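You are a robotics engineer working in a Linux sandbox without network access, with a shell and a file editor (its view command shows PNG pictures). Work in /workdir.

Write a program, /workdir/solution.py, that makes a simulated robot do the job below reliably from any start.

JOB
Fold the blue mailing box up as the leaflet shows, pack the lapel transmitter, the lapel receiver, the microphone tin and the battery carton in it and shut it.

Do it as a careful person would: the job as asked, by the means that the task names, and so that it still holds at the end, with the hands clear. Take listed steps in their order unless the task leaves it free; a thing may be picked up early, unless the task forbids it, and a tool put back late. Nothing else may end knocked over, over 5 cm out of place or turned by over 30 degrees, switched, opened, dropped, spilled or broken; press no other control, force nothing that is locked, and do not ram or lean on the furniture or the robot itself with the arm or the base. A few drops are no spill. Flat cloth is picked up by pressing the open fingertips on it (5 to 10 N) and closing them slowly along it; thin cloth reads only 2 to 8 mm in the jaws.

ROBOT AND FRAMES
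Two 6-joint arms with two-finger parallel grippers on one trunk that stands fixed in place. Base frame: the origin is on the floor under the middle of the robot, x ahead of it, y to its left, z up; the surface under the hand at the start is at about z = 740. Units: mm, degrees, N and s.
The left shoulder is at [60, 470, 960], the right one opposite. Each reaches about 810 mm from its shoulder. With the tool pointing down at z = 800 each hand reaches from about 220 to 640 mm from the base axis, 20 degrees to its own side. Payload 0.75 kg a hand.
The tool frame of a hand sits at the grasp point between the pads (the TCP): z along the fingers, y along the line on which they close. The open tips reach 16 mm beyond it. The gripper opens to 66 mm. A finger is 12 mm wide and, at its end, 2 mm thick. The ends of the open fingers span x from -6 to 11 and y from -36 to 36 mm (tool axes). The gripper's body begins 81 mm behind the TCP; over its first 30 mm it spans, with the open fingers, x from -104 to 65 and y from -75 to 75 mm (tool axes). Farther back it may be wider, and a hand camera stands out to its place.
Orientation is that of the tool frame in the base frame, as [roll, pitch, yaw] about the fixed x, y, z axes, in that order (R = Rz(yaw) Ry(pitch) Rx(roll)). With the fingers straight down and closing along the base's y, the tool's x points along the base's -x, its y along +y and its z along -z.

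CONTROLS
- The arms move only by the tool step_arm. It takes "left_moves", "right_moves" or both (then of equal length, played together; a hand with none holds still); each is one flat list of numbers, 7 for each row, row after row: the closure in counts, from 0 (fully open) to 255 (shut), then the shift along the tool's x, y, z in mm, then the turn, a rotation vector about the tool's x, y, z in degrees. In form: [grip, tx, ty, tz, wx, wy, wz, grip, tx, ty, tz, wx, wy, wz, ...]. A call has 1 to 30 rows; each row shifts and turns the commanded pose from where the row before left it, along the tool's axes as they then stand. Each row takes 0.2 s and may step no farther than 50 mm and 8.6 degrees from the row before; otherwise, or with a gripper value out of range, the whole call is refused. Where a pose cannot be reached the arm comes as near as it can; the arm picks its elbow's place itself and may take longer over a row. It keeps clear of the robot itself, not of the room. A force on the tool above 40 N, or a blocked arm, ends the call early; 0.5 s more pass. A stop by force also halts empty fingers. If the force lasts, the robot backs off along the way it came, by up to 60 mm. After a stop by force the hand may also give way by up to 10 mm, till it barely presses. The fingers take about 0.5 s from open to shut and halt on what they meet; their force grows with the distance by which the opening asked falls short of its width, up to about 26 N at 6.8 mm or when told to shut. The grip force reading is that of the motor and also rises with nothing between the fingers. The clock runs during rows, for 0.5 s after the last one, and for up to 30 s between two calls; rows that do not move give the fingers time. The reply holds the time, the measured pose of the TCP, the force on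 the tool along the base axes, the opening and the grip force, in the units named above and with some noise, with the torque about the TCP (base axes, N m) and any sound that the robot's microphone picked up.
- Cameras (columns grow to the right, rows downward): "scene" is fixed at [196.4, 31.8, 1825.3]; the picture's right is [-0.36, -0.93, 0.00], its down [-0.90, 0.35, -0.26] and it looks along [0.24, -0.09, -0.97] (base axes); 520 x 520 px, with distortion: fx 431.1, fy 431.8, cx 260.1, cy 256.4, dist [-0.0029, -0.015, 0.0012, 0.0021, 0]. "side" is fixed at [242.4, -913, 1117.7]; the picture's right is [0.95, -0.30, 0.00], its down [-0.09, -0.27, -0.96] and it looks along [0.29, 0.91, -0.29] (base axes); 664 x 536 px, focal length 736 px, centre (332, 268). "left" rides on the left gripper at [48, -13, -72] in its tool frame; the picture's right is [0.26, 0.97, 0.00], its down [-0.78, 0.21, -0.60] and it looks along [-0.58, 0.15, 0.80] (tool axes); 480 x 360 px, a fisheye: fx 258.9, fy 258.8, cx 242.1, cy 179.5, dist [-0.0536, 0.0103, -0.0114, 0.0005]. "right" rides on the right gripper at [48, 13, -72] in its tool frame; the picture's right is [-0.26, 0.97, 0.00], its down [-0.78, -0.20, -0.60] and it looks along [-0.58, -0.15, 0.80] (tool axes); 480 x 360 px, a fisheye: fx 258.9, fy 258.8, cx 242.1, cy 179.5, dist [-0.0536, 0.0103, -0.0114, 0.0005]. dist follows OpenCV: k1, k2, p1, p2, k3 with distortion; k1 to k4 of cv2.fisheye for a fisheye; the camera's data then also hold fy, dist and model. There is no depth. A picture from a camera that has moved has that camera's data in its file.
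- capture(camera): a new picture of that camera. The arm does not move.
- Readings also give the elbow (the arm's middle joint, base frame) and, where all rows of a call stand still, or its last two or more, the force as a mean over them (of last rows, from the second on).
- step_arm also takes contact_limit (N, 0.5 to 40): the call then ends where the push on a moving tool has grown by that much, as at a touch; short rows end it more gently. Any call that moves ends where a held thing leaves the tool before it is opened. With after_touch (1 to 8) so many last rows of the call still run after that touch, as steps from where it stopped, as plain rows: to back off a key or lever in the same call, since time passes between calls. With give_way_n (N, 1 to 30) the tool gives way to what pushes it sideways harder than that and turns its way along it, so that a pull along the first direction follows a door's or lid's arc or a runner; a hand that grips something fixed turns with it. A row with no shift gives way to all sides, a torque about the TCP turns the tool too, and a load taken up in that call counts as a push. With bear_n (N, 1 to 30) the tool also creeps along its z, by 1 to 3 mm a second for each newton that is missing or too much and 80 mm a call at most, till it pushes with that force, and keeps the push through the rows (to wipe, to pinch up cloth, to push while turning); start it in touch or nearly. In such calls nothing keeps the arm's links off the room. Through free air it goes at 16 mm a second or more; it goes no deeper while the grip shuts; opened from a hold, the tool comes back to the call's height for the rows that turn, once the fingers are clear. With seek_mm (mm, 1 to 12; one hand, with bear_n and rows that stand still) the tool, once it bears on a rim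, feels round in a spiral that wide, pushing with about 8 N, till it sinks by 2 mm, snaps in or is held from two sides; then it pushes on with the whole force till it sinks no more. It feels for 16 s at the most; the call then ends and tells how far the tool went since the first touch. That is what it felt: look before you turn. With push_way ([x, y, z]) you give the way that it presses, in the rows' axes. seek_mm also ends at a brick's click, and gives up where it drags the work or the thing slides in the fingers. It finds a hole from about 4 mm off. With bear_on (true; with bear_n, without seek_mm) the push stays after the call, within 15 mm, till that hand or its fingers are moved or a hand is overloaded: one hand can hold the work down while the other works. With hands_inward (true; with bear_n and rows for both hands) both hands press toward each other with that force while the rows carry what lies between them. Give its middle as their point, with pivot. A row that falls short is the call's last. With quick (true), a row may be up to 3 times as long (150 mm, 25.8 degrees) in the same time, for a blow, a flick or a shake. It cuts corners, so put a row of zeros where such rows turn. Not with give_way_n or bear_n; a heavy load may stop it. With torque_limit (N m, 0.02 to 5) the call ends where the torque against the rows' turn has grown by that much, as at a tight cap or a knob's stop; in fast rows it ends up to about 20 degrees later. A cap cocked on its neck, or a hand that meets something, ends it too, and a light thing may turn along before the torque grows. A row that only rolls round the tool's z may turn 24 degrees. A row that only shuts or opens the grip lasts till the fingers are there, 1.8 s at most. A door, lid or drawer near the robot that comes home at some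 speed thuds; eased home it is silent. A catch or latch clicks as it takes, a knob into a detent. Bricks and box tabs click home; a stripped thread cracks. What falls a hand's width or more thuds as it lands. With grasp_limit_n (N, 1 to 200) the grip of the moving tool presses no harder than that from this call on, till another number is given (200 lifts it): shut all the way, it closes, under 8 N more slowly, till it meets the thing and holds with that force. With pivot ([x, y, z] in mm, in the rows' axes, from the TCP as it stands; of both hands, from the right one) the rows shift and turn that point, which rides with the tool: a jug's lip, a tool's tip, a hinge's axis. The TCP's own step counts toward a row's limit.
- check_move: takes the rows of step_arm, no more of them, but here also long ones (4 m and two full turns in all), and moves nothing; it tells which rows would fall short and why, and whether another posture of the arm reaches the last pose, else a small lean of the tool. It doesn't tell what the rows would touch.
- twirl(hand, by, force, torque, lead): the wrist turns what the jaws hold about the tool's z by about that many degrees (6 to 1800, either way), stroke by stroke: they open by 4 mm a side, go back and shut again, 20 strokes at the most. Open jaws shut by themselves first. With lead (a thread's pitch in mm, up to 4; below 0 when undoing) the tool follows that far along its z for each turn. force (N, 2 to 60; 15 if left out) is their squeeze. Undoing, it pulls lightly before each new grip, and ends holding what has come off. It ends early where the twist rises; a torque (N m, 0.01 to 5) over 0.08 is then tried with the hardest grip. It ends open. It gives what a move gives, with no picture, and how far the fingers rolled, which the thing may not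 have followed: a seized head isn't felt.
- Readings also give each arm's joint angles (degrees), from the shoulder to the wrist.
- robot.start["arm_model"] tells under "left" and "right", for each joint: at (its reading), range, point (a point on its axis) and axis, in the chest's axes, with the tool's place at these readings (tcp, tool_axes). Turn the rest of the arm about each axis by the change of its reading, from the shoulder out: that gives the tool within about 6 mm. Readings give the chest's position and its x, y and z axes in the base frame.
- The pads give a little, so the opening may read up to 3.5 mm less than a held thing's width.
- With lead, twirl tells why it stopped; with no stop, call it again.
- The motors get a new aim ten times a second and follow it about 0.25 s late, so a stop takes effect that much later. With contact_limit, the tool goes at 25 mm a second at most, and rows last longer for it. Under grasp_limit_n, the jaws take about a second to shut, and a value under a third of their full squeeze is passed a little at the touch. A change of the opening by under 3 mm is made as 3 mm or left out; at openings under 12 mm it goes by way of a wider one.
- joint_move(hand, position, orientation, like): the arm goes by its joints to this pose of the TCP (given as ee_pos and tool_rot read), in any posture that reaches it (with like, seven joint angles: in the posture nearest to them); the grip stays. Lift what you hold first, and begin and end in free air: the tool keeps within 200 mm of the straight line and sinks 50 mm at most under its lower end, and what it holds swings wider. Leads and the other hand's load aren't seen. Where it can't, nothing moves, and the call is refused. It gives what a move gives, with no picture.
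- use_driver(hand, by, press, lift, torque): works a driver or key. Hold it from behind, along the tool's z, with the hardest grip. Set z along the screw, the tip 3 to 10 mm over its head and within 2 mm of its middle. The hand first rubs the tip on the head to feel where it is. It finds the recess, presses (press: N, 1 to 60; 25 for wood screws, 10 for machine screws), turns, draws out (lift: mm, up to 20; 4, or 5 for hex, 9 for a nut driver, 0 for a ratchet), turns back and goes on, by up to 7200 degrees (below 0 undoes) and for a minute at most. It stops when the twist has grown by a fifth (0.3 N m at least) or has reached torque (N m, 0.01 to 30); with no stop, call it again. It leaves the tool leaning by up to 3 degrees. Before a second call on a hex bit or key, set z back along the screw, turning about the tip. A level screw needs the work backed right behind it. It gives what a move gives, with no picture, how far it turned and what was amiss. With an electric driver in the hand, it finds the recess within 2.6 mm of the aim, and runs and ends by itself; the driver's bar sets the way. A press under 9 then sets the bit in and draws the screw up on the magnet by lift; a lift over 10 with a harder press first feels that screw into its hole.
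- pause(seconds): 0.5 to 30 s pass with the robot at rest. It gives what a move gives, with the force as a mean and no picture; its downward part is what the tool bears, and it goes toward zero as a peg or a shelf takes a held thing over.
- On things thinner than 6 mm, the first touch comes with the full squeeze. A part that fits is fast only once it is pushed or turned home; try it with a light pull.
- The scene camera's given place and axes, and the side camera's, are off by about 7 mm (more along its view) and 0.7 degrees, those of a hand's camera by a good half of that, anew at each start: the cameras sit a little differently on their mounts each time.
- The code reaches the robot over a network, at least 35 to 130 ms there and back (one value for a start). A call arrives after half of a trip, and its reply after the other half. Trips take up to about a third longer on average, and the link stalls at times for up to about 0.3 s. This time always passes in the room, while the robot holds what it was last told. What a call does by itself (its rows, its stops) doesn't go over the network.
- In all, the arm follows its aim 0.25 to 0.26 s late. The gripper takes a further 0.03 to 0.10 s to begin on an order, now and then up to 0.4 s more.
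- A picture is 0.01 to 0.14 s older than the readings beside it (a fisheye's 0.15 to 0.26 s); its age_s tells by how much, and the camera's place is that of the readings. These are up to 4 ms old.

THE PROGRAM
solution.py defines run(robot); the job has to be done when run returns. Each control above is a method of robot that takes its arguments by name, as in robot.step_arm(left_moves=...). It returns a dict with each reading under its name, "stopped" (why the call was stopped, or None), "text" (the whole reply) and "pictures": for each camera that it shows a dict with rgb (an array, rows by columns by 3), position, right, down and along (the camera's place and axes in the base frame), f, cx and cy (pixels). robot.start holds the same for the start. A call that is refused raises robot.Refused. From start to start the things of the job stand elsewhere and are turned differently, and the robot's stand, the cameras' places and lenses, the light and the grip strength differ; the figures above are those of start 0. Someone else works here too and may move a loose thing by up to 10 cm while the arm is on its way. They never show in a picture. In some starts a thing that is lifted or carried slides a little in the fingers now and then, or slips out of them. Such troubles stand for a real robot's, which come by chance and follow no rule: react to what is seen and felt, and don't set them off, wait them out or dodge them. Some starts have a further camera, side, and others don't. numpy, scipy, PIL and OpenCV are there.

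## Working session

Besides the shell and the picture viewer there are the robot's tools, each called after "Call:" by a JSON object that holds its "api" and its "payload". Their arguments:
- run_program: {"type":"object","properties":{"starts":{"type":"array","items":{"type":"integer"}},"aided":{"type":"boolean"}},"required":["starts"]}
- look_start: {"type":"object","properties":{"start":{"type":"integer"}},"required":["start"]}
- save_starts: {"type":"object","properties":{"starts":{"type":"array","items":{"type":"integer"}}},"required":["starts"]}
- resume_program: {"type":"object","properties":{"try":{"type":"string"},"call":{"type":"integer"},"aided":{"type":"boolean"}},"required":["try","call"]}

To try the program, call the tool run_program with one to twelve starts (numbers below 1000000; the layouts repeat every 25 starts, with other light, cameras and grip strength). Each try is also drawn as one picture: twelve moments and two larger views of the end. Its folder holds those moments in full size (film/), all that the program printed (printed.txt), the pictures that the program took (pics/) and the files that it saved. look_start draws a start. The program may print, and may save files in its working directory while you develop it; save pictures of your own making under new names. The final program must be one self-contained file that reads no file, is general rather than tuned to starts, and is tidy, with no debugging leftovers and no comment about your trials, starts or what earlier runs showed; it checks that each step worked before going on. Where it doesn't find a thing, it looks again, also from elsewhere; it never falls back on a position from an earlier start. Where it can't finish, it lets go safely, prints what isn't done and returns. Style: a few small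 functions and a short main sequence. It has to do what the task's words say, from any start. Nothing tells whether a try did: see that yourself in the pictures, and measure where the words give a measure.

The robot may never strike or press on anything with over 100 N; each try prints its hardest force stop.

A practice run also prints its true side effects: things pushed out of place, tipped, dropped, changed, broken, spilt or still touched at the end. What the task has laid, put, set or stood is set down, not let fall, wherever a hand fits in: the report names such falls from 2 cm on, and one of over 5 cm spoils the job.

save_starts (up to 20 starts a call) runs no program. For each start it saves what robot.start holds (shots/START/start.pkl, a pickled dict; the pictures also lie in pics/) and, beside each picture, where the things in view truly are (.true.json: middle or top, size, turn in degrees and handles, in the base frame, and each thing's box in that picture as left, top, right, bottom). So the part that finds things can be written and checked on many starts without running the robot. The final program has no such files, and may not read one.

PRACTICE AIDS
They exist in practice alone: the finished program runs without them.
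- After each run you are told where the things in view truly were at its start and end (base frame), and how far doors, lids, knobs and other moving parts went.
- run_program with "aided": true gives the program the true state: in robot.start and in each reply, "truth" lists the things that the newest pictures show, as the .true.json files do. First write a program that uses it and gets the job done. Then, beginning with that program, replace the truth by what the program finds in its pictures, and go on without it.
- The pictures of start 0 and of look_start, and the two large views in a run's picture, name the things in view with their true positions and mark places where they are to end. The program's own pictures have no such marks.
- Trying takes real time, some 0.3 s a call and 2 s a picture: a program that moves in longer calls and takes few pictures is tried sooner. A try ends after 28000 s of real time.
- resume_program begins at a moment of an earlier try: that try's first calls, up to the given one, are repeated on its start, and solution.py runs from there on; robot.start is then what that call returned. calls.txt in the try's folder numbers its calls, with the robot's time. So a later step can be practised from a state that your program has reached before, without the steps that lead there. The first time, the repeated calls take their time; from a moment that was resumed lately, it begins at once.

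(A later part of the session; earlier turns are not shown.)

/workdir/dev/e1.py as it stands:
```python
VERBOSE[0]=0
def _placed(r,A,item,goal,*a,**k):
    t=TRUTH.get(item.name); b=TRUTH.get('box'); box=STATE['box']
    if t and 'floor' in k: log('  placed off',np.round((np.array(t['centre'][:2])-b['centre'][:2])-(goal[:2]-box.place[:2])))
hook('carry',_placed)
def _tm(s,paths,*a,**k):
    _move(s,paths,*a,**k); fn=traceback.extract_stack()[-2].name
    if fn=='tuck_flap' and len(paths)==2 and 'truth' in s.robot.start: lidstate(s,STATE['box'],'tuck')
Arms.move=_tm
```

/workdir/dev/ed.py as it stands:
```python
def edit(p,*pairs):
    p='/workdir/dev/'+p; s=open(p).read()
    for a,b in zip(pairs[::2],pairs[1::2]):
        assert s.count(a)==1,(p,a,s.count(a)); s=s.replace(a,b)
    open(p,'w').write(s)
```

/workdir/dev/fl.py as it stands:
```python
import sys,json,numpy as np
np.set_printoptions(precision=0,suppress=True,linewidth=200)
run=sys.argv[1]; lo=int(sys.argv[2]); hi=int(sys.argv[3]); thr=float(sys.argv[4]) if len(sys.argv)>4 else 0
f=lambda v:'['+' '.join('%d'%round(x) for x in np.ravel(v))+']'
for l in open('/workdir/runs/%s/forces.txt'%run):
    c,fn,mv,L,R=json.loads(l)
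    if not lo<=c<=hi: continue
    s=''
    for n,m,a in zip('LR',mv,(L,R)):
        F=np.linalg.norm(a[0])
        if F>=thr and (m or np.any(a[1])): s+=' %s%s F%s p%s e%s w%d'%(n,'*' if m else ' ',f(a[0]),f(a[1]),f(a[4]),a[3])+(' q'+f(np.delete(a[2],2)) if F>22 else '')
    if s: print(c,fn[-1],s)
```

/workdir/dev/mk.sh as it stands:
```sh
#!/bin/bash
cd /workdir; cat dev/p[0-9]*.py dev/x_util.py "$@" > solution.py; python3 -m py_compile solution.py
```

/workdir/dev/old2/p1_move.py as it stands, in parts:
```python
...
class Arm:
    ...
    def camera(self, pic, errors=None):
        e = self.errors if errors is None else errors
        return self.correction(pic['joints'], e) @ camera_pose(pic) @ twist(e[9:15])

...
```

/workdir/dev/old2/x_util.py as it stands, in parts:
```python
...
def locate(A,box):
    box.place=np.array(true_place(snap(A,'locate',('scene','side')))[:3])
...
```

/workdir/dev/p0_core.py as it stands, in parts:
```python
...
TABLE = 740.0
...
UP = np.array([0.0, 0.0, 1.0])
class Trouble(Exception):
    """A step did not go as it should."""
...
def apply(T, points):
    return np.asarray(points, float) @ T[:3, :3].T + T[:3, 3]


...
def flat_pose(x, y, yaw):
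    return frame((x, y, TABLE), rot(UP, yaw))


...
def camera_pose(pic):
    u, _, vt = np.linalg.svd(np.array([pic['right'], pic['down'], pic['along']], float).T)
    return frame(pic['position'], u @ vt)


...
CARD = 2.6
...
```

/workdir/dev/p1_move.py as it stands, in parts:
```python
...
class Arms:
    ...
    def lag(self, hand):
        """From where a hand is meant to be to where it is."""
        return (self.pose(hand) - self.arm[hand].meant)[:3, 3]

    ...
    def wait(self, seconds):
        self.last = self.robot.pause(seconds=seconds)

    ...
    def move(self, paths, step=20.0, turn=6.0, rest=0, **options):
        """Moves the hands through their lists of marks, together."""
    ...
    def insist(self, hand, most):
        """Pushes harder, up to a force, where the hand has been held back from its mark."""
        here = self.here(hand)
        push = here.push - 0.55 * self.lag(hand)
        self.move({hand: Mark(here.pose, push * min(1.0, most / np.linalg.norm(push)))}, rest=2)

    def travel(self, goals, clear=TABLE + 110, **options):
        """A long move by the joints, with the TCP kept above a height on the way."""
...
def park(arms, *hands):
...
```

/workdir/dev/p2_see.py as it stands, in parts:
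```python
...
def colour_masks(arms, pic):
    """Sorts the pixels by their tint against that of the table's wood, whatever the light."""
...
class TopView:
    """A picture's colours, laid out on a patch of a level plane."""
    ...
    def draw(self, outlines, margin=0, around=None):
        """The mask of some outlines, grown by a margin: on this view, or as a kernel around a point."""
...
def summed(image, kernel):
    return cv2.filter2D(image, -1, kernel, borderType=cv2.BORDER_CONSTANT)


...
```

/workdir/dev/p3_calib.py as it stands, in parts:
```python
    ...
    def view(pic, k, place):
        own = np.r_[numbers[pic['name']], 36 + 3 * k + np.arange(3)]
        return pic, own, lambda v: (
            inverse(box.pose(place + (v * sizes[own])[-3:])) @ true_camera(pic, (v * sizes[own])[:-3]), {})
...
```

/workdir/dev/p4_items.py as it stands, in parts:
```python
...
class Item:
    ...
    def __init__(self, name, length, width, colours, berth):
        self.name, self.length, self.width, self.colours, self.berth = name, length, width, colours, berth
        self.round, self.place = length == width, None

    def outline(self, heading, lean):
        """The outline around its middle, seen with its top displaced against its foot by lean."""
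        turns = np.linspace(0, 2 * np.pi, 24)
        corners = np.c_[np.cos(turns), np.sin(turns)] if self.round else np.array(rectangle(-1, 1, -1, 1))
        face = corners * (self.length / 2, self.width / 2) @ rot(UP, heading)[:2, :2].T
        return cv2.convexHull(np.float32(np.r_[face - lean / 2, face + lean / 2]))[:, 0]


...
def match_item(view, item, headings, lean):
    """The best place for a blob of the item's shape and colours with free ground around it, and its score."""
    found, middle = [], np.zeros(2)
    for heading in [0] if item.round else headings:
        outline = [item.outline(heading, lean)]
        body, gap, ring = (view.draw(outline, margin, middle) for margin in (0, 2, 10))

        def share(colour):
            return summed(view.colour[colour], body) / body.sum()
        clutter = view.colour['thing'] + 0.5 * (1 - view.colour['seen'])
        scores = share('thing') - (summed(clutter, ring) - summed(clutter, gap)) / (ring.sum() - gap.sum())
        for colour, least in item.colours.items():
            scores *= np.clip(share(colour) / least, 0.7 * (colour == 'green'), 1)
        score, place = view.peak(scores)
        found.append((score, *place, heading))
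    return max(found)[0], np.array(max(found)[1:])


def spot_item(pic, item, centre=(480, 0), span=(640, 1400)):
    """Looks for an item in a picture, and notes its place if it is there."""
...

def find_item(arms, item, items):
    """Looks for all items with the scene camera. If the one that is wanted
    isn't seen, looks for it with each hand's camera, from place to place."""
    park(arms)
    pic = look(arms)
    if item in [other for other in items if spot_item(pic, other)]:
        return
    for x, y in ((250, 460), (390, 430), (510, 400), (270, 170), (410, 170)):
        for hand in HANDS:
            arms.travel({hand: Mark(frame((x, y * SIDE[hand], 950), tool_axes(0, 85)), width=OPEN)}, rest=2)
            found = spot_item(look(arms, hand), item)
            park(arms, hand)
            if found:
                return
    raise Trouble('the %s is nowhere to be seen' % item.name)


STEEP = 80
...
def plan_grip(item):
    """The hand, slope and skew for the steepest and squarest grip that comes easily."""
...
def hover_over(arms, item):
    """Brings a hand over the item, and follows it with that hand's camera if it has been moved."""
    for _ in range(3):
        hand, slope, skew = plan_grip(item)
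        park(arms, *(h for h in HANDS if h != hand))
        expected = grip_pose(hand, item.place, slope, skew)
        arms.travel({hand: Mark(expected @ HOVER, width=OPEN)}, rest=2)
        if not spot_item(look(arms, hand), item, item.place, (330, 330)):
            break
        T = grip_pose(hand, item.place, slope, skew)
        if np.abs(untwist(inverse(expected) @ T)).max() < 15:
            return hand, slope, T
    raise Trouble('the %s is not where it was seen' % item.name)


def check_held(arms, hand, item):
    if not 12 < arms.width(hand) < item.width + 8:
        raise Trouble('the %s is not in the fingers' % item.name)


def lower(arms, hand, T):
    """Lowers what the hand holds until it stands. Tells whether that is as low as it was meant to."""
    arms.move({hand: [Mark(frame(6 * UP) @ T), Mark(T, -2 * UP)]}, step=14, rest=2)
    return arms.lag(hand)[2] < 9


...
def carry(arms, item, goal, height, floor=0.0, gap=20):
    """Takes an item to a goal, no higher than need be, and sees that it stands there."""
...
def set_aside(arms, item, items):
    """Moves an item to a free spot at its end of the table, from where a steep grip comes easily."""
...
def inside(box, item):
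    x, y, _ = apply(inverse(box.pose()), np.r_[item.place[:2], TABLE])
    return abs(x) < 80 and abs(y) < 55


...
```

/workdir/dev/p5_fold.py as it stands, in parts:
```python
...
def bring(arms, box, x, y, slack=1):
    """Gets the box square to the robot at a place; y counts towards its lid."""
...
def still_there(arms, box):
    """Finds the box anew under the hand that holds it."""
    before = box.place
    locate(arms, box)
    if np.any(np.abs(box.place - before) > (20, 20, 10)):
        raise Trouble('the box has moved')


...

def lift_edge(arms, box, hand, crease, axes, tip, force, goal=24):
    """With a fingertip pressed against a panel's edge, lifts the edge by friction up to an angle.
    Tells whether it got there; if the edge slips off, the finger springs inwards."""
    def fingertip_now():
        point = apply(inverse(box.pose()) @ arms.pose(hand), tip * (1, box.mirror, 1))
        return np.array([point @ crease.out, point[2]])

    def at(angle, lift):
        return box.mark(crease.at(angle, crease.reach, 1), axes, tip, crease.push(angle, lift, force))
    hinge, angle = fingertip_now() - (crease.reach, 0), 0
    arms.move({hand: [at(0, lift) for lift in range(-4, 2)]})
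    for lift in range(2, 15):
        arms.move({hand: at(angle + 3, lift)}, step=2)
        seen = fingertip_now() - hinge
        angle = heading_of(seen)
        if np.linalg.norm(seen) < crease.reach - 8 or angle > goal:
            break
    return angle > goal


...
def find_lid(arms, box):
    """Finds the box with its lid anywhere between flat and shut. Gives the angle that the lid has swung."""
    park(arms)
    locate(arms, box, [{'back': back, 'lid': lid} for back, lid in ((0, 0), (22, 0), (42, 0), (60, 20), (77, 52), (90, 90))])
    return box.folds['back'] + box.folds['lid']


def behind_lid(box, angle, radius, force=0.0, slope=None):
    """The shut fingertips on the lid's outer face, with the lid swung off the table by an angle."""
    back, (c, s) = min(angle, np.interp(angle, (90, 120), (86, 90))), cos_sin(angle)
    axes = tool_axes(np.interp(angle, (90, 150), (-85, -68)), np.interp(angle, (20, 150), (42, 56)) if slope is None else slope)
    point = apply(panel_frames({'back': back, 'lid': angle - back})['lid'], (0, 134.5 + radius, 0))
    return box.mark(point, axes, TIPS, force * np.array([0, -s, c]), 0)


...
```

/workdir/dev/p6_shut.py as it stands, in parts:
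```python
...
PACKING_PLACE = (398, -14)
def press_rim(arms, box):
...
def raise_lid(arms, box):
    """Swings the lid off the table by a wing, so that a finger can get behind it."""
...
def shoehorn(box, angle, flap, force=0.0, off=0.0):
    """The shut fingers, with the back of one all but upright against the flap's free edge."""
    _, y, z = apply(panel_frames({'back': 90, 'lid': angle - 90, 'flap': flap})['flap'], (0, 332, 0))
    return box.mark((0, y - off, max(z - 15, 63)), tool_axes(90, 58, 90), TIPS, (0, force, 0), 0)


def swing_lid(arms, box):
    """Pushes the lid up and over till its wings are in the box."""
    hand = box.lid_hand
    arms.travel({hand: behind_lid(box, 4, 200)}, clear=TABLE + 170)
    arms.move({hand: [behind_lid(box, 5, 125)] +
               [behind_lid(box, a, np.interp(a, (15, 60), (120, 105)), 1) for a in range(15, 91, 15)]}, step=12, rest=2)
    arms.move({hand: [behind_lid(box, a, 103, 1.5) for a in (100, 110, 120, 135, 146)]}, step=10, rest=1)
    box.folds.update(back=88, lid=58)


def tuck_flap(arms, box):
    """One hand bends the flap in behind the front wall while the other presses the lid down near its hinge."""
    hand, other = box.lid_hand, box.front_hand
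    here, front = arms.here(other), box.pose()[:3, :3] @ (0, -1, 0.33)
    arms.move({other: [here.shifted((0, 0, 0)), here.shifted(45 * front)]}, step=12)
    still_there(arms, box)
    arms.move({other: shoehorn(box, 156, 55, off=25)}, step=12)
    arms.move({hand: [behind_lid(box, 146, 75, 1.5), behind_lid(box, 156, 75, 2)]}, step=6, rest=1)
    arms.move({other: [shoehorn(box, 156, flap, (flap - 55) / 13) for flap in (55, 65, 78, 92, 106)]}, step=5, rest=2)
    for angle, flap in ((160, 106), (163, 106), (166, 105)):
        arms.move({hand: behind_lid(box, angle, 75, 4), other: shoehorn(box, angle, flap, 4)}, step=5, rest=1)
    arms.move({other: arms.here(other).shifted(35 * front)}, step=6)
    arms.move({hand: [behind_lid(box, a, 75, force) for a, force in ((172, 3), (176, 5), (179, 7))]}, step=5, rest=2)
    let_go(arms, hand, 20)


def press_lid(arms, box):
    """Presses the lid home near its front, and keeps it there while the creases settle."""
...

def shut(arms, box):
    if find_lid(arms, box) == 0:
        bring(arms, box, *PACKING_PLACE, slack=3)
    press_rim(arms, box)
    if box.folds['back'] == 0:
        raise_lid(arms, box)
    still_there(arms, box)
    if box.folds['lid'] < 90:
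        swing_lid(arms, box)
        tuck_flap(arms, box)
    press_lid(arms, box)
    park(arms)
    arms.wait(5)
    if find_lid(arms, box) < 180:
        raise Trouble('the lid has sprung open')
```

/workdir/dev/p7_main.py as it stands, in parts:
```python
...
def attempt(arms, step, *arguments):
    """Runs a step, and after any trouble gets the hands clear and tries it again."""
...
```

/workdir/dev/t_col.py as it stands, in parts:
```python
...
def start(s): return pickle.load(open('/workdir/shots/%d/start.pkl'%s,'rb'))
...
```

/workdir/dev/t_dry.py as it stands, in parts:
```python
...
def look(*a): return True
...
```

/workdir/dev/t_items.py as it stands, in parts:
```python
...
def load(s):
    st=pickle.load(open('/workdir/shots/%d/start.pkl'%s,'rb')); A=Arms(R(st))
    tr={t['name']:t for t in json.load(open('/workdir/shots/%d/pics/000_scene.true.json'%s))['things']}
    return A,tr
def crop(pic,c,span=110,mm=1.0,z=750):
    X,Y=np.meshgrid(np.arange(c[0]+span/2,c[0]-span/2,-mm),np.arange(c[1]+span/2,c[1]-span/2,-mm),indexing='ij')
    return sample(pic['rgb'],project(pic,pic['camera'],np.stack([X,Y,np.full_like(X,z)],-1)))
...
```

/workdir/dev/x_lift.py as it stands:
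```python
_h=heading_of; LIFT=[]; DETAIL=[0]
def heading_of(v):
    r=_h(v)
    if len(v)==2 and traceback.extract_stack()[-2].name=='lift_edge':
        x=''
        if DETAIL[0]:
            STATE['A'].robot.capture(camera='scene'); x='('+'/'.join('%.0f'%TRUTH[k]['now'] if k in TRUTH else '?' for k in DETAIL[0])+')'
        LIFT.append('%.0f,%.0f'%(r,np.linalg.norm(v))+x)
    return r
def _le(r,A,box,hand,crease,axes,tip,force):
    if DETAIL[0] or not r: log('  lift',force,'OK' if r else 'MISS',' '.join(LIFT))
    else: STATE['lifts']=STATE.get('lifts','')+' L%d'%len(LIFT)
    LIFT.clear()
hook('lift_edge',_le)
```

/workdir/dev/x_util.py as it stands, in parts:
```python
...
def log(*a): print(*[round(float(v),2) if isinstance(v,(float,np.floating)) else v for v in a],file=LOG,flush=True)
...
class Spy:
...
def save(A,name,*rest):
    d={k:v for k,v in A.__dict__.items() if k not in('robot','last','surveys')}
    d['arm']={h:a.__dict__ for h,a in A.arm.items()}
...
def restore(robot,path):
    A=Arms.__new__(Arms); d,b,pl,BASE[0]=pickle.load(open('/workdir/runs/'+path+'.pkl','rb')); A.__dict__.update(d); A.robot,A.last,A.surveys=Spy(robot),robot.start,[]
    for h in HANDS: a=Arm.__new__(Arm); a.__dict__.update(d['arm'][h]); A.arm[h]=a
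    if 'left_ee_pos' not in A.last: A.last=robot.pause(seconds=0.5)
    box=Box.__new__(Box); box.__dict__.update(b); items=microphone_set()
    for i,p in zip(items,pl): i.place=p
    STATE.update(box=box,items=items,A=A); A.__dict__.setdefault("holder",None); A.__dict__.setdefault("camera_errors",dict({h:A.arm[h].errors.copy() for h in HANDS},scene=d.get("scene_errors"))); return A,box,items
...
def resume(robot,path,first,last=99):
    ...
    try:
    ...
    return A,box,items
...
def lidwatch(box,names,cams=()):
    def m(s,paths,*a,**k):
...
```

```bash
cd /workdir; python3 - <<'E'
import sys; sys.path.insert(0,'dev')
from ed import edit
edit('p4_items.py',
'''        self.round, self.place = length == width, None
''','''        self.round, self.place, self.taken = length == width, None, []
''',
'''    def outline(self, heading, lean):
''','''    def berth_in(self, box):
        x, y, heading = self.berth
        return np.r_[apply(flat_pose(*box.place), (x, y + 3 * box.mirror, 0))[:2], heading + box.place[2]]

    def outline(self, heading, lean=np.zeros(2)):
''',
'''    found, middle = [], np.zeros(2)
''','''    found, middle = [], np.zeros(2)
    thing = view.colour['thing'] * (1 - view.draw(item.taken))
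    clutter = thing + 0.5 * (1 - view.colour['seen'])
''',
'''
        def share(colour):
            return summed(view.colour[colour], body) / body.sum()
        clutter = view.colour['thing'] + 0.5 * (1 - view.colour['seen'])
        scores = share('thing') - (summed(clutter, ring) - summed(clutter, gap)) / (ring.sum() - gap.sum())
        for colour, least in item.colours.items():
            scores *= np.clip(share(colour) / least, 0.7 * (colour == 'green'), 1)
''','''        scores = summed(thing, body) / body.sum() - (summed(clutter, ring) - summed(clutter, gap)) / (ring.sum() - gap.sum())
        for colour, least in item.colours.items():
            scores *= np.clip(summed(view.colour[colour], body) / body.sum() / least, 0.7 * (colour == 'green'), 1)
''',
'''    """Looks for all items with the scene camera. If the one that is wanted
    isn't seen, looks for it with each hand's camera, from place to place."""
    park(arms)
    pic = look(arms)
    if item in [other for other in items if spot_item(pic, other)]:
        return
''','''    """Looks for some items with the scene camera. If the place of the one that is wanted
    is not known then, looks for it with each hand's camera, from place to place."""
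    park(arms)
    pic = look(arms)
    for other in items:
        spot_item(pic, other)
    if item.place is not None:
        return
''',
'''    raise Trouble('the %s is not where it was seen' % item.name)
''','''    item.place = None
    raise Trouble('the %s is not where it was seen' % item.name)
''',
'''    return arms.lag(hand)[2] < 9
''','''    return arms.lag(hand)[2] < 13
''',
'''    check_held(arms, hand, item)
    try:
''','''    item.place = None
    check_held(arms, hand, item)
    try:
''',
'''    find_item(arms, item, items)
    locate(arms, box)
    if plan_grip(item)[1] != STEEP:
        set_aside(arms, item, items)
    x, y, heading = item.berth
    berth = np.r_[apply(flat_pose(*box.place), (x, y + 3 * box.mirror, 0))[:2], heading + box.place[2]]
    carry(arms, item, berth, 68, floor=CARD - 1, gap=12 if inside(box, item) else 20)
''','''    packed, loose = items[:items.index(item)], items[items.index(item):]
    park(arms)
    locate(arms, box)
    item.taken = [other.berth_in(box)[:2] + other.outline(other.berth_in(box)[2]) for other in packed]
    find_item(arms, item, loose)
    if plan_grip(item)[1] != STEEP:
        set_aside(arms, item, loose)
    carry(arms, item, item.berth_in(box), 68, floor=CARD - 1, gap=12 if inside(box, item) else 20)
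''')
E
grep -n "item.place" dev/x_util.py dev/e1.py | head
```

```text
(no output)
```

```bash
cd /workdir; sed -n '/^> 508/,$p' runs/092_start18/log.txt | cut -c1-210; python3 - <<'E'
from PIL import Image
import glob
fs=[f for f in sorted(glob.glob('/workdir/runs/092_start18/pics/*scene.png')) if int(f.split('/')[-1][:3])>=551]
print([f.split('/')[-1][:3] for f in fs])
ims=[Image.open(f).crop((170,120,370,320)).resize((300,300)) for f in fs]
W=Image.new('RGB',(1500,600))
for i,im in enumerate(ims[:10]): W.paste(im,(300*(i%5),300*(i//5)))
W.save('/tmp/m.png')
E
```

```text
> 508 shut
529 tuck B/L/F 90 63 93 w 88 88 [416.0, -38.0] 0 | [ 2. 11. 91.] e [ 1.  0. 10.] | [ -2. -74.  60.] e [-2. -8. -3.]
531 tuck B/L/F 90 63 93 w 88 88 [417.0, -38.0] 0 | [ 2. 11. 91.] e [ 2.  1. 13.] | [ -2. -75.  60.] e [-2. -8. -3.]
533 tuck B/L/F 90 68 98 w 88 88 [417.0, -39.0] 0 | [ 2.  8. 85.] e [ 2. -0. 12.] | [ -3. -75.  60.] e [-2. -7. -3.]
TROUBLE 540 Trouble('the lid does not go down') [417.0, -39.0] -1.0 Bw=90 Fw=90 inw=91 LFear=90 Lwing=88 lid=68 flap=98 RFear=90 Rwing=88 wtop=88
> 544 shut
TROUBLE 549 Trouble('the box has moved') [418.0, -40.0] -1.0 Fw=90 inw=91 LBear=87 LFear=90 Lside=90 lid=54 RBear=87 RFear=90 Rside=90 wtop=88
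> 553 shut
< ok 16s d0 [383.0, -156.0] -13.0 Fw=90 inw=90 LFear=90 Lwing=86 Lside=89 lid=51 flap=23 RFear=90 Rside=90 wtop=89
['551', '557', '562', '564', '566', '578', '582', '587', '591', '599']
```

View /tmp/m.png

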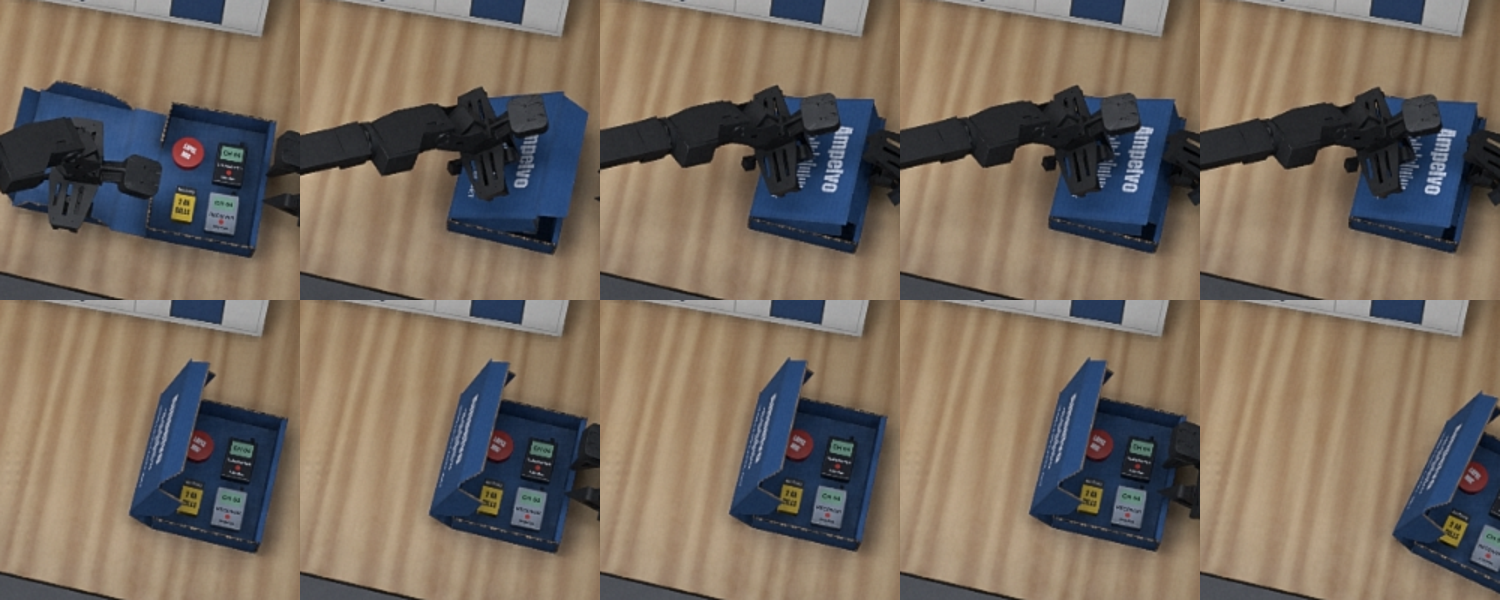

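```bash
cd /workdir; grep -h " tuck " runs/08[5-9]_*/log.txt runs/09[0-2]_*/log.txt | awk 'NR%3==1' | sed 's/w [0-9]* [0-9]* \[[^]]*\] [0-9]*//; s/\. / /g; s/  */ /g' | cut -c1-110 | head -30; cat > dev/t_show.py <<'E'
exec(open('/workdir/dev/t_items.py').read().split("if __name__")[0])
from PIL import Image
import re
def picof(f,A):
    p=json.load(open(f[:-4]+'.json')); p.update(rgb=np.array(Image.open(f).convert('RGB')),name='scene'); p['camera']=p['given']=camera_pose(p); p['colours']=colour_masks(A,p); return p
clear_of_arms=lambda A,p:np.ones(p['rgb'].shape[:2],bool)
class A_: 
    def __init__(s): s.wood={}
if __name__=='__main__':
  for run in sorted(glob.glob('/workdir/runs/08[5-9]_*')+glob.glob('/workdir/runs/09[0-2]_*')):
    L=open(run+'/log.txt').read()
    if ' shut' not in L: continue
    last=[l for l in L.splitlines() if l.startswith(('<','TROU'))][-1]; c=[float(v) for v in re.search(r'\[(.*?)\]',last).group(1).split(',')]
    fs=sorted(glob.glob(run+'/pics/*scene.png')); out=[]
    for f in (fs[-1],fs[-7]):
        v=TopView(picof(f,A_()),c,(300,300),2.0); out.append([int(v.colour[k].sum()) for k in ('red','yellow','green')])
    print(run[-11:],out,re.findall(r' lid=\d+',last))
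E
python3 dev/t_show.py
```

```text
514 tuck B/L/F 87 79 94 | [-2 10 79.] e [-2 -1 -2.] | [ -4 -65 65.] e [-4 2 2.]
531 tuck B/L/F 90 63 101 | [ 3 10 90.] e [ 3 -2 8.] | [ -1 -71 60.] e [-1 -5 -3.]
508 tuck B/L/F 89 75 97 | [-0 12 80.] e [-0 0 -1.] | [ -1 -69 58.] e [-1 -2 -5.]
511 tuck B/L/F 89 74 106 | [ 2 13 79.] e [ 2 2 -3.] | [ -1 -65 62.] e [-1 2 -0.]
509 tuck B/L/F 90 68 102 | [ 1 9 85.] e [ 1 -2 4.] | [ 1 -69 59.] e [ 1 -2 -4.]
515 tuck B/L/F 89 77 96 | [ 2 11 78.] e [ 2 -0 -3.] | [ -5 -66 60.] e [-5 1 -3.]
517 tuck B/L/F 90 66 100 | [ 0 12 86.] e [0 1 5.] | [ -0 -70 57.] e [-0 -4 -5.]
492 tuck B/L/F 90 67 107 | [ 1 12 85.] e [1 0 4.] | [ -1 -68 60.] e [-1 -1 -3.]
508 tuck B/L/F 88 75 106 | [-3 11 79.] e [-3 -1 -2.] | [ -2 -68 61.] e [-2 -1 -2.]
515 tuck B/L/F 90 73 103 | [-2 9 83.] e [-2 -2 1.] | [ -0 -68 59.] e [-0 -2 -4.]
486 tuck B/L/F 90 67 103 | [-3 10 85.] e [-3 -1 4.] | [ -0 -72 60.] e [-1 -5 -3.]
500 tuck B/L/F 90 67 106 | [-2 11 86.] e [-2 -1 5.] | [ -1 -68 62.] e [-1 -1 -1.]
502 tuck B/L/F 90 65 96 | [-1 11 89.] e [-1 -0 7.] | [ -3 -72 57.] e [-3 -5 -6.]
543 tuck B/L/F 89 73 111 | [-1 10 81.] e [-1 -1 -0.] | [ -0 -67 64.] e [-0 0 1.]
480 tuck B/L/F 88 77 98 | [-2 11 78.] e [-2 -1 -3.] | [ -2 -70 62.] e [-2 -3 -1.]
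553 tuck B/L/F 90 69 101 | [-1 10 86.] e [-1 -2 5.] | [ -2 -69 59.] e [-2 -2 -4.]
529 tuck B/L/F 90 63 93 | [ 2 11 91.] e [ 1 0 10.] | [ -2 -74 60.] e [-2 -8 -3.]
525 tuck B/L/F 90 68 104 | [ 1 11 85.] e [ 1 -1 4.] | [ -1 -70 59.] e [-1 -3 -4.]
087_start11 [[0, 0, 0], [493, 265, 386]] []
/087_start5 [[0, 0, 0], [464, 220, 347]] []
/087_start7 [[0, 0, 0], [381, 247, 91]] []
/087_start8 [[0, 0, 0], [531, 289, 385]] []
/088_start1 [[0, 0, 0], [543, 273, 386]] []
088_start17 [[0, 0, 0], [521, 250, 363]] []
/088_start9 [[0, 0, 0], [508, 266, 376]] []
/091_start2 [[0, 0, 0], [493, 225, 374]] []
091_start20 [[0, 0, 0], [535, 271, 375]] []
091_start21 [[0, 0, 0], [510, 212, 335]] []
091_start24 [[0, 0, 0], [407, 83, 304]] []
092_start10 [[0, 0, 0], [499, 279, 381]] []
092_start13 [[0, 0, 0], [507, 289, 367]] []
092_start14 [[0, 0, 0], [488, 253, 346]] []
092_start15 [[0, 0, 0], [504, 286, 387]] []
092_start16 [[0, 0, 0], [373, 273, 0]] []
092_start18 [[381, 181, 375], [0, 0, 0]] [' lid=51']
/092_start4 [[0, 0, 0], [502, 309, 353]] []
```

```bash
cd /workdir; for r in runs/08[7-9]_* runs/09[0-2]_*; do grep -h " tuck " $r/log.txt | head -3 | sed 's/.*B.L.F \([0-9 ]*\) w.*| .* e \(.*\) | .* e \(.*\)/\1 \2\3/; s/\. / /g; s/\.\]/]/g; s/  */ /g; s/\[ /[/g' | tr '\n' ';'; echo; done | grep .; python3 dev/fl.py 092_start18 524 541 | cut -c1-130
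```

```text
87 79 94 [-2 -1 -2][-4 2 2];87 81 93 [-1 -1 -1][-4 2 2];87 83 93 [-1 -0 -0][-5 3 2];
90 63 101 [3 -2 8][-1 -5 -3];90 66 106 [3 -3 9][-1 -4 -3];90 70 109 [3 -3 8][-2 -3 -3];
89 75 97 [-0 0 -1][-1 -2 -5];88 80 95 [-1 2 -4][-2 -0 -4];88 83 94 [-1 1 -4][-2 1 -4];
89 74 106 [2 2 -3][-1 2 -0];88 78 106 [1 3 -2][-1 2 -0];88 81 104 [2 3 -2][-2 2 -1];
90 68 102 [1 -2 4][1 -2 -4];90 71 104 [1 -2 4][1 -2 -4];89 78 104 [1 -1 0][0 -1 -4];
89 77 96 [2 -0 -3][-5 1 -3];88 82 94 [2 1 -5][-5 2 -3];88 84 93 [2 1 -5][-6 3 -3];
90 66 100 [0 1 5][-0 -4 -5];90 71 104 [1 -0 3][-1 -3 -5];89 78 102 [0 1 -0][-1 -2 -5];
90 67 107 [1 0 4][-1 -1 -3];89 76 109 [1 0 0][-1 -1 -3];88 80 110 [1 1 0][-1 -0 -3];
88 75 106 [-3 -1 -2][-2 -1 -2];87 79 105 [-3 1 -2][-2 -1 -2];87 83 104 [-2 1 -2][-2 -1 -3];
90 73 103 [-2 -2 1][-0 -2 -4];88 79 101 [-2 -1 -2][-0 -1 -3];87 82 99 [-2 -0 -1][-1 -0 -4];
90 67 103 [-3 -1 4][-1 -5 -3];90 70 104 [-2 -1 5][-1 -5 -3];88 80 102 [-2 1 -0][-2 -4 -3];
90 67 106 [-2 -1 5][-1 -1 -1];89 74 108 [-3 -1 2][-1 -1 -1];88 79 106 [-2 1 1][-1 -1 -1];
90 65 96 [-1 -0 7][-3 -5 -6];90 69 101 [-0 -1 7][-3 -4 -6];89 78 100 [-0 -1 2][-4 -4 -5];
89 73 111 [-1 -1 -0][-0 0 1];87 78 110 [-1 -0 -1][-0 -0 1];87 82 108 [-1 0 -1][-1 -1 -1];
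88 77 98 [-2 -1 -3][-2 -3 -1];87 81 96 [-2 1 -3][-2 -3 -1];87 84 92 [-2 2 -3][-2 -3 -1];
90 69 101 [-1 -2 5][-2 -2 -4];88 78 100 [-1 -0 -0][-2 -1 -4];87 82 97 [-1 1 -1][-3 -1 -5];
90 63 93 [1 0 10][-2 -8 -3];90 63 93 [2 1 13][-2 -8 -3];90 68 98 [2 -0 12][-2 -7 -3];
90 68 104 [1 -1 4][-1 -3 -4];88 77 104 [1 0 -1][-1 -2 -4];87 82 104 [1 1 -1][-2 -1 -4];
525 _tm  L  F[-4 6 2] p[0 -1 -1] e[0 1 4] w0 R* F[-4 -3 2] p[0 0 0] e[-2 -6 1] w0
526 _tm  L* F[-5 7 4] p[0 -1 -2] e[-1 0 4] w0
527 _tm  L  F[-6 8 6] p[0 -1 -2] e[0 0 5] w0 R* F[-8 -11 0] p[0 4 0] e[-3 -9 -3] w0
528 _tm  L* F[-6 10 10] p[0 -1 -4] e[1 0 10] w0 R* F[-2 -5 -4] p[0 4 0] e[-2 -8 -3] w0
530 _tm  L* F[-8 13 13] p[0 -1 -4] e[2 1 13] w0 R* F[1 -4 -3] p[0 4 0] e[-2 -8 -3] w0
532 _tm  L* F[-5 8 11] p[0 -1 -4] e[2 0 12] w0 R* F[6 1 -6] p[0 4 0] e[-2 -7 -3] w0
534 _tm  L  F[-1 3 4] p[0 -1 -4] e[2 0 4] w0 R* F[8 6 -5] p[0 0 0] e[-2 -4 2] w0
535 _tm  L* F[1 0 12] p[0 0 -7] e[1 1 6] w0
536 _tm  L* F[3 -2 -5] p[0 0 0] e[0 0 6] w0
537 _tm  R* F[5 0 1] p[0 0 0] e[0 -5 1] w0
538 _tm  L* F[-7 12 1] p[0 0 0] e[4 3 6] w0
539 _tm  L* F[-4 5 13] p[0 0 -9] e[2 2 6] w0
541 _tm  L* F[1 -1 -4] p[0 0 0] e[2 2 6] w0
```

```bash
cd /workdir; python3 - <<'E'
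import sys; sys.path.insert(0,'dev')
from ed import edit
edit('p5_fold.py',
'''    """Finds the box with its lid anywhere between flat and shut. Gives the angle that the lid has swung."""
    park(arms)
    locate(arms, box, [{'back': back, 'lid': lid} for back, lid in ((0, 0), (22, 0), (42, 0), (60, 20), (77, 52), (90, 90))])
''','''    """Finds the open box with its lid anywhere on its way. Gives the angle that the lid has swung."""
    park(arms)
    locate(arms, box, [{'back': back, 'lid': lid} for back, lid in ((0, 0), (22, 0), (42, 0), (48, 25), (54, 52), (77, 52))])
''',
'''def lift_edge(arms, box, hand, crease, axes, tip, force, goal=24):
    """With a fingertip pressed against a panel's edge, lifts the edge by friction up to an angle.
    Tells whether it got there; if the edge slips off, the finger springs inwards."""''',
'''def lift_edge(arms, box, hand, crease, axes, tip, force):
    """With a fingertip pressed against a panel's edge, lifts the edge by friction. Tells whether
    it got high enough for the crease to give; if the edge slips off, the finger springs inwards."""''',
'''        angle = heading_of(seen)
        if np.linalg.norm(seen) < crease.reach - 8 or angle > goal:
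            break
    return angle > goal
''','''        angle = heading_of(seen)
        if np.linalg.norm(seen) < crease.reach - 8 or angle > 27:
            break
    return angle > 24
''')
edit('p6_shut.py',
'''for flap in (55, 65, 78, 92, 106)]}, step=5, rest=2)
    for angle, flap in ((160, 106), (163, 106), (166, 105)):
        arms.move({hand: behind_lid(box, angle, 75, 4), other: shoehorn(box, angle, flap, 4)}, step=5, rest=1)
''','''for flap in (55, 65, 78, 92, 104, 114)]}, step=5, rest=2)
    for angle, flap in ((160, 113), (163, 111), (166, 108)):
        arms.move({hand: behind_lid(box, angle, 75, 4), other: shoehorn(box, angle, flap, 4)}, step=5, rest=1)
    for _ in range(3):
        if arms.lag(hand)[2] > 4:
            arms.insist(other, 9)
            arms.insist(hand, 10)
''',
'''def shut(arms, box):
    if find_lid(arms, box) == 0:
        bring(arms, box, *PACKING_PLACE, slack=3)
    press_rim(arms, box)
    if box.folds['back'] == 0:
        raise_lid(arms, box)
    still_there(arms, box)
    if box.folds['lid'] < 90:
        swing_lid(arms, box)
        tuck_flap(arms, box)
    press_lid(arms, box)
    park(arms)
    arms.wait(5)
    if find_lid(arms, box) < 180:
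        raise Trouble('the lid has sprung open')
''','''def contents_show(arms, box):
    park(arms)
    view = TopView(look(arms), box.place, (330, 330), 2.0)
    return sum(view.colour[name].sum() for name in ('red', 'yellow', 'green')) > 50


def shut(arms, box):
    if contents_show(arms, box):
        if find_lid(arms, box) == 0:
            bring(arms, box, *PACKING_PLACE, slack=3)
        press_rim(arms, box)
        if box.folds['back'] == 0:
            raise_lid(arms, box)
        still_there(arms, box)
        swing_lid(arms, box)
        tuck_flap(arms, box)
    else:
        locate(arms, box, [{'back': 90, 'lid': 90}])
    press_lid(arms, box)
    park(arms)
    arms.wait(5)
    if contents_show(arms, box):
        raise Trouble('the lid has sprung open')
''')
edit('x_util.py','''a.__dict__.update(d['arm'][h]); A.arm[h]=a''','''a.__dict__.update(d['arm'][h]); a.__dict__.setdefault('adrift',False); A.arm[h]=a''')
edit('x_lift.py','def _le(r,A,box,hand,crease,axes,tip,force):','def _le(r,A,box,hand,crease,axes,tip,force):')
E
cat > dev/e5.py <<'E'
def run(robot):
    n=int(round(robot.start['clock']))
    path='092_start18/c508' if not os.path.exists('/workdir/dev/POINT') else open('/workdir/dev/POINT').read().strip()
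    resume(robot,path,20)
E
echo 092_start18/c508 > dev/POINT; dev/mk.sh dev/x_lift.py dev/e1.py dev/e5.py
```

```text
(no output)
```

Call:
{"api": "resume_program", "payload": {"try": "092_start18", "call": 508, "aided": true}}

```text
start 18: the program ran to its end; ended at 1207 s after 43 calls; force stops 0; side effects: none; picture: runs/105_start18/film.png
truly, at the start (base frame, mm): blue mailing box middle [438.0, 66.0, 741.0], turned -6.0 degrees; lapel transmitter middle [564.0, -338.0, 750.0], turned -118.0 degrees; blue mailing box inside top [439.0, 68.0, 743.0], turned -6.0 degrees; lapel receiver middle [270.0, -272.0, 750.0], turned -46.0 degrees; microphone tin middle [294.0, 415.0, 749.0], turned -38.0 degrees; battery carton middle [497.0, 513.0, 748.0], turned -133.0 degrees; blue mailing box lid middle [462.0, 276.0, 741.0], turned to 0.0 degrees (shut 90.0, open 0.0); blue mailing box lid flap middle [473.0, 374.0, 741.0], turned to 0.0 degrees (shut 90.0, open 0.0); blue mailing box left lid wing middle [345.0, 292.0, 741.0], turned to 0.0 degrees (shut 90.0, open 0.0); blue mailing box back wall middle [450.0, 174.0, 741.0], turned to -0.0 degrees (shut 90.0, open 0.0); blue mailing box right lid wing middle [579.0, 266.0, 741.0], turned to 0.0 degrees (shut 90.0, open 0.0); blue mailing box left back ear middle [323.0, 187.0, 741.0], turned to 0.0 degrees (shut 90.0, open 0.0); blue mailing box left front ear middle [299.0, -27.0, 741.0], turned to -0.0 degrees (shut 90.0, open 0.0); blue mailing box right back ear middle [578.0, 159.0, 741.0], turned to 0.0 degrees (shut 90.0, open 0.0); blue mailing box inner wall middle [420.0, -101.0, 741.0], turned to -0.0 degrees (shut 90.0, open 0.0); blue mailing box wall top middle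 [423.0, -71.0, 741.0], turned to -0.0 degrees (shut 90.0, open 0.0)
truly, at the end (base frame, mm): blue mailing box middle [413.0, -37.0, 741.0], turned -1.0 degrees; lapel transmitter middle [451.0, -66.0, 753.0], turned -90.0 degrees; blue mailing box inside top [413.0, -36.0, 743.0], turned -1.0 degrees; microphone tin middle [453.0, 2.0, 752.0], turned -110.0 degrees; battery carton middle [371.0, -6.0, 751.0], turned -90.0 degrees; blue mailing box wall top middle [412.0, -116.0, 795.0], turned to 88.6 degrees (shut 90.0, open 0.0); blue mailing box front wall middle [412.0, -119.0, 768.0], turned to 89.5 degrees (shut 90.0, open 0.0); blue mailing box inner wall middle [412.0, -112.0, 769.0], turned to 90.7 degrees (shut 90.0, open 0.0); blue mailing box lid flap middle [412.0, -108.0, 766.0], turned to 85.3 degrees (shut 90.0, open 0.0)
truly, parts that move: blue mailing box lid turns from 90 (shut) to 0 (open) degrees: 0 at the start, -1 to 94.5 on the way, 94.5 at the end; blue mailing box lid flap turns from 90 (shut) to 0 (open) degrees: 0 at the start, 0 to 120.7 on the way, 85.3 at the end; blue mailing box left lid wing turns from 90 (shut) to 0 (open) degrees: 0 at the start, 0 to 90.5 on the way, 88.1 at the end; blue mailing box back wall turns from 90 (shut) to 0 (open) degrees: -0 at the start, -0 to 90.5 on the way, 87.7 at the end; blue mailing box right lid wing turns from 90 (shut) to 0 (open) degrees: 0 at the start, 0 to 88.1 on the way, 88.1 at the end; blue mailing box left back ear turns from 90 (shut) to 0 (open) degrees: 0 at the start, 0 to 90.6 on the way, 90.1 at the end; blue mailing box left front ear turns from 90 (shut) to 0 (open) degrees: -0 at the start, -0 to -0 on the way, -0 at the end; blue mailing box right back ear turns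 from 90 (shut) to 0 (open) degrees: 0 at the start, 0 to 90.5 on the way, 90 at the end
```

```bash
cd /workdir; cat runs/104_start18/log.txt | cut -c1-200; echo 092_start18/c544 > dev/POINT
```

```text
cat: runs/104_start18/log.txt: No such file or directory
```

Call:
{"api": "resume_program", "payload": {"try": "092_start18", "call": 544, "aided": true}}

```text
start 18: the program ran to its end; ended at 1351 s after 65 calls; force stops 4, the hardest at 40 N; side effects: none; picture: runs/106_start18/film.png
truly, at the start (base frame, mm): blue mailing box middle [438.0, 66.0, 741.0], turned -6.0 degrees; lapel transmitter middle [564.0, -338.0, 750.0], turned -118.0 degrees; blue mailing box inside top [439.0, 68.0, 743.0], turned -6.0 degrees; lapel receiver middle [270.0, -272.0, 750.0], turned -46.0 degrees; microphone tin middle [294.0, 415.0, 749.0], turned -38.0 degrees; battery carton middle [497.0, 513.0, 748.0], turned -133.0 degrees; blue mailing box lid middle [462.0, 276.0, 741.0], turned to 0.0 degrees (shut 90.0, open 0.0); blue mailing box lid flap middle [473.0, 374.0, 741.0], turned to 0.0 degrees (shut 90.0, open 0.0); blue mailing box left lid wing middle [345.0, 292.0, 741.0], turned to 0.0 degrees (shut 90.0, open 0.0); blue mailing box back wall middle [450.0, 174.0, 741.0], turned to -0.0 degrees (shut 90.0, open 0.0); blue mailing box right lid wing middle [579.0, 266.0, 741.0], turned to 0.0 degrees (shut 90.0, open 0.0); blue mailing box left back ear middle [323.0, 187.0, 741.0], turned to 0.0 degrees (shut 90.0, open 0.0); blue mailing box left front ear middle [299.0, -27.0, 741.0], turned to -0.0 degrees (shut 90.0, open 0.0); blue mailing box right back ear middle [578.0, 159.0, 741.0], turned to 0.0 degrees (shut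 90.0, open 0.0); blue mailing box inner wall middle [420.0, -101.0, 741.0], turned to -0.0 degrees (shut 90.0, open 0.0); blue mailing box wall top middle [423.0, -71.0, 741.0], turned to -0.0 degrees (shut 90.0, open 0.0)
truly, at the end (base frame, mm): blue mailing box middle [454.0, -122.0, 741.0], turned -28.0 degrees; lapel transmitter middle [470.0, -168.0, 753.0], turned -119.0 degrees; blue mailing box inside top [455.0, -121.0, 743.0], turned -28.0 degrees; lapel receiver middle [398.0, -127.0, 753.0], turned -118.0 degrees; microphone tin middle [503.0, -114.0, 752.0], turned -140.0 degrees; battery carton middle [429.0, -73.0, 751.0], turned -118.0 degrees; blue mailing box wall top middle [417.0, -192.0, 795.0], turned to 87.0 degrees (shut 90.0, open 0.0); blue mailing box front wall middle [415.0, -194.0, 768.0], turned to 89.5 degrees (shut 90.0, open 0.0); blue mailing box inner wall middle [419.0, -188.0, 769.0], turned to 92.2 degrees (shut 90.0, open 0.0); blue mailing box left front ear middle [353.0, -157.0, 768.0], turned to 89.6 degrees (shut 90.0, open 0.0); blue mailing box left side middle [365.0, -74.0, 768.0], turned to 89.2 degrees (shut 90.0, open 0.0)
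truly, parts that move: blue mailing box lid turns from 90 (shut) to 0 (open) degrees: 0 at the start, -1 to 88.8 on the way, 53.6 at the end; blue mailing box lid flap turns from 90 (shut) to 0 (open) degrees: 0 at the start, 0 to 98.2 on the way, 22.9 at the end; blue mailing box left lid wing turns from 90 (shut) to 0 (open) degrees: 0 at the start, 0 to 90.5 on the way, 84.6 at the end; blue mailing box back wall turns from 90 (shut) to 0 (open) degrees: -0 at the start, -0 to 90.5 on the way, 51.4 at the end; blue mailing box right lid wing turns from 90 (shut) to 0 (open) degrees: 0 at the start, 0 to 88 on the way, 84.7 at the end; blue mailing box left back ear turns from 90 (shut) to 0 (open) degrees: 0 at the start, 0 to 90 on the way, 86.7 at the end; blue mailing box left front ear turns from 90 (shut) to 0 (open) degrees: -0 at the start, -0 to 90.8 on the way, 89.6 at the end; blue mailing box right back ear turns from 90 (shut) to 0 (open) degrees: 0 at the start, 0 to 87 on the way, 86.7 at the end
```

```bash
cd /workdir; cat runs/105_start18/log.txt | cut -c1-200
```

```text
> 508 shut
530 tuck B/L/F 90 62 99 w 88 88 [416.0, -38.0] 0 | [ 1. 11. 92.] e [ 1. -0. 11.] | [ -1. -69.  60.] e [-1. -8. -3.]
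532 tuck B/L/F 90 63 97 w 88 88 [416.0, -39.0] 0 | [ 2. 10. 91.] e [ 2. -0. 14.] | [ -0. -73.  58.] e [-0. -9. -5.]
534 tuck B/L/F 90 64 95 w 88 88 [417.0, -41.0] 0 | [ 3.  8. 91.] e [ 3. -1. 17.] | [  0. -76.  57.] e [  0. -10.  -6.]
< ok 55s d0 [413.0, -37.0] -1.0 Fw=90 inw=91 flap=85 wtop=89
```

```bash
cd /workdir; cat runs/106_start18/log.txt | cut -c1-170;  python3 dev/fl.py 106_start18 544 575 | cut -c1-150
```

```text
> 544 shut
!! call 554 {'stopped in row 12 (left hand)': 'the force on the tool passed its limit at 40 N (the readings are from after stopped in row 12 (left hand): the force on the
!! call 555 {'stopped in row 7 (left hand)': 'the force on the tool passed its limit at 40 N (the readings are from after  stopped in row 7 (left hand): the force on the 
TROUBLE 555 Trouble('stopped in row 7 (left hand): the force on the tool passed its limit at 40 N (the readings are from after the stop); the commanded pose is no [417.0,
> 561 shut
!! call 571 {'stopped in row 12 (left hand)': 'the force on the tool passed its limit at 40 N (the readings are from after stopped in row 12 (left hand): the force on the
!! call 572 {'stopped in row 7 (left hand)': 'the force on the tool passed its limit at 40 N (the readings are from after  stopped in row 7 (left hand): the force on the 
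TROUBLE 572 Trouble('stopped in row 7 (left hand): the force on the tool passed its limit at 40 N (the readings are from after the stop); the commanded pose is no [438.0,
> 578 shut
TROUBLE 590 Trouble('the box has moved') [452.0, -123.0] -29.0 Bw=67 Fw=90 inw=92 LFear=90 Lwing=85 lid=58 flap=23 Rwing=85 Rside=89 wtop=87
> 596 shut
!! call 603 {'left hand out of reach, approached as far as the arm can': 'row 23 (row 23: joint 2 at its end (1 is at the  None
TROUBLE 603 Trouble('a pose was out of reach') [452.0, -123.0] -29.0 Bw=52 Fw=90 inw=92 LBear=87 LFear=90 Lside=89 lid=54 RBear=87 Rside=89 wtop=87
GAVE UP a pose was out of reach
547 _tm  R* F[-2 -2 3] p[0 0 0] e[-5 -6 -1] w40
548 _tm  R* F[2 1 4] p[0 0 -4] e[-7 -7 -5] w40
549 _tm  R* F[-2 -3 19] p[0 2 -18] e[-7 -8 -8] w40
551 _tm  L* F[-5 0 4] p[0 0 0] e[-1 4 4] w0 R  F[-2 -2 18] p[0 2 -18] e[-7 -8 -8] w39
552 _tm  L* F[-6 6 1] p[0 -1 0] e[-1 2 5] w0 R  F[-1 -3 19] p[0 2 -18] e[-7 -8 -8] w39
553 _tm  L* F[-7 7 -1] p[0 -1 0] e[-1 2 5] w0 R  F[-1 -3 18] p[0 2 -18] e[-7 -8 -8] w39
554 _tm  L* F[6 -5 3] p[0 -1 -1] e[17 6 62] w0 R  F[-3 -2 0] p[0 2 -18] e[2 -24 -10] w39
555 _tm  L* F[1 -2 2] p[0 -1 -1] e[19 4 59] w0 R* F[-3 -3 3] p[0 2 -18] e[4 -23 -10] w39
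556 _tm  L* F[6 -6 1] p[0 0 0] e[0 2 -1] w0
557 _tm  L* F[5 0 1] p[0 0 0] e[-2 2 -5] w0
559 _tm  R* F[-1 0 -6] p[0 0 0] e[-2 -1 -4] w56
560 _tm  R* F[6 1 1] p[0 0 0] e[0 1 -3] w56
564 _tm  R* F[0 -1 3] p[0 0 0] e[-2 -1 0] w40
565 _tm  R* F[-4 -3 8] p[0 0 -4] e[-2 0 -1] w40
566 _tm  R* F[0 -3 23] p[0 2 -18] e[-2 0 -1] w40 q[31 31 109 69 34 -112]
568 _tm  L* F[-6 1 4] p[0 0 0] e[0 -1 1] w0 R  F[0 -2 21] p[0 2 -18] e[-2 0 -1] w40
569 _tm  L* F[-8 6 0] p[0 -1 0] e[-3 -1 0] w0 R  F[-1 -3 21] p[0 2 -18] e[-2 0 -1] w40
570 _tm  L* F[-8 7 -1] p[0 -1 0] e[-3 -1 0] w0 R  F[0 -3 22] p[0 2 -18] e[-2 0 -1] w40
571 _tm  L* F[4 -5 2] p[0 -1 -1] e[31 21 53] w0 R  F[-4 -3 1] p[0 2 -18] e[11 -16 -2] w40
572 _tm  L* F[3 -1 2] p[0 -1 -1] e[35 19 49] w0 R* F[-4 -3 4] p[0 2 -18] e[14 -16 -2] w39
573 _tm  L* F[10 -8 -1] p[0 0 0] e[1 2 -2] w0
574 _tm  L* F[5 -1 1] p[0 0 0] e[-2 0 -3] w0
```

```bash
cd /workdir; python3 - <<'E'
import sys; sys.path.insert(0,'dev')
from ed import edit
edit('p6_shut.py',
'''    """Pushes the lid up and over till its wings are in the box."""
    hand = box.lid_hand
    arms.travel({hand: behind_lid(box, 4, 200)}, clear=TABLE + 170)
    arms.move({hand: [behind_lid(box, 5, 125)] +
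               [behind_lid(box, a, np.interp(a, (15, 60), (120, 105)), 1) for a in range(15, 91, 15)]}, step=12, rest=2)
    arms.move({hand: [behind_lid(box, a, 103, 1.5) for a in (100, 110, 120, 135, 146)]}, step=10, rest=1)
    box.folds.update(back=88, lid=58)
''','''    """Pushes the lid up and over till its wings are in the box. They clear the ears only with the
    back wall upright, so a lid that has been bent before is pushed by the back wall at first."""
    hand = box.lid_hand
    if box.folds['lid']:
        rise = [(20, 60, 0), (45, -5, 0), (70, -8, 3), (90, -8, 5)]
        fall = [(140, 8, 4), (146, 25, 3), (146, 103, 1.5)]
    else:
        rise = [(5, 125, 0)] + [(a, np.interp(a, (15, 60), (120, 105)), 1) for a in range(15, 91, 15)]
        fall = [(a, 103, 1.5) for a in (100, 110, 120, 135, 146)]
    arms.travel({hand: behind_lid(box, 4, 200)}, clear=TABLE + 170)
    for way in (rise, fall):
        arms.move({hand: [behind_lid(box, *point) for point in way]}, step=10, rest=2)
        if np.linalg.norm(arms.lag(hand)) > 16:
            raise Trouble('the lid does not swing over')
    box.folds.update(back=88, lid=58)
''',
'''    arms.move({other: shoehorn(box, 156, 55, off=25)}, step=12)
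    arms.move({hand: [behind_lid(box, 146, 75, 1.5), behind_lid(box, 156, 75, 2)]}, step=6, rest=1)
    arms.move({other: [shoehorn(box, 156, flap, (flap - 55) / 13) for flap in (55, 65, 78, 92, 104, 114)]}, step=5, rest=2)
    for angle, flap in ((160, 113), (163, 111), (166, 108)):
''','''    arms.move({other: shoehorn(box, 158, 55, off=25)}, step=12)
    arms.move({hand: [behind_lid(box, 146, 75, 1.5), behind_lid(box, 158, 75, 3)]}, step=6, rest=1)
    arms.move({other: [shoehorn(box, 158, flap, (flap - 55) / 13) for flap in (55, 65, 78, 92, 104, 114)]}, step=5, rest=2)
    for angle, flap in ((161, 113), (164, 111), (166, 108)):
''')
E
cat > dev/e5.py <<'E'
def run(robot):
    A,box,items=restore(robot,open('/workdir/dev/POINT').read().strip())
    lidwatch(box,('swing_lid','tuck_flap'))
    try: attempt(A,shut,box)
    except Trouble as e: log('GAVE UP',e)
E
dev/mk.sh dev/x_lift.py dev/e1.py dev/e5.py
```

```text
(no output)
```

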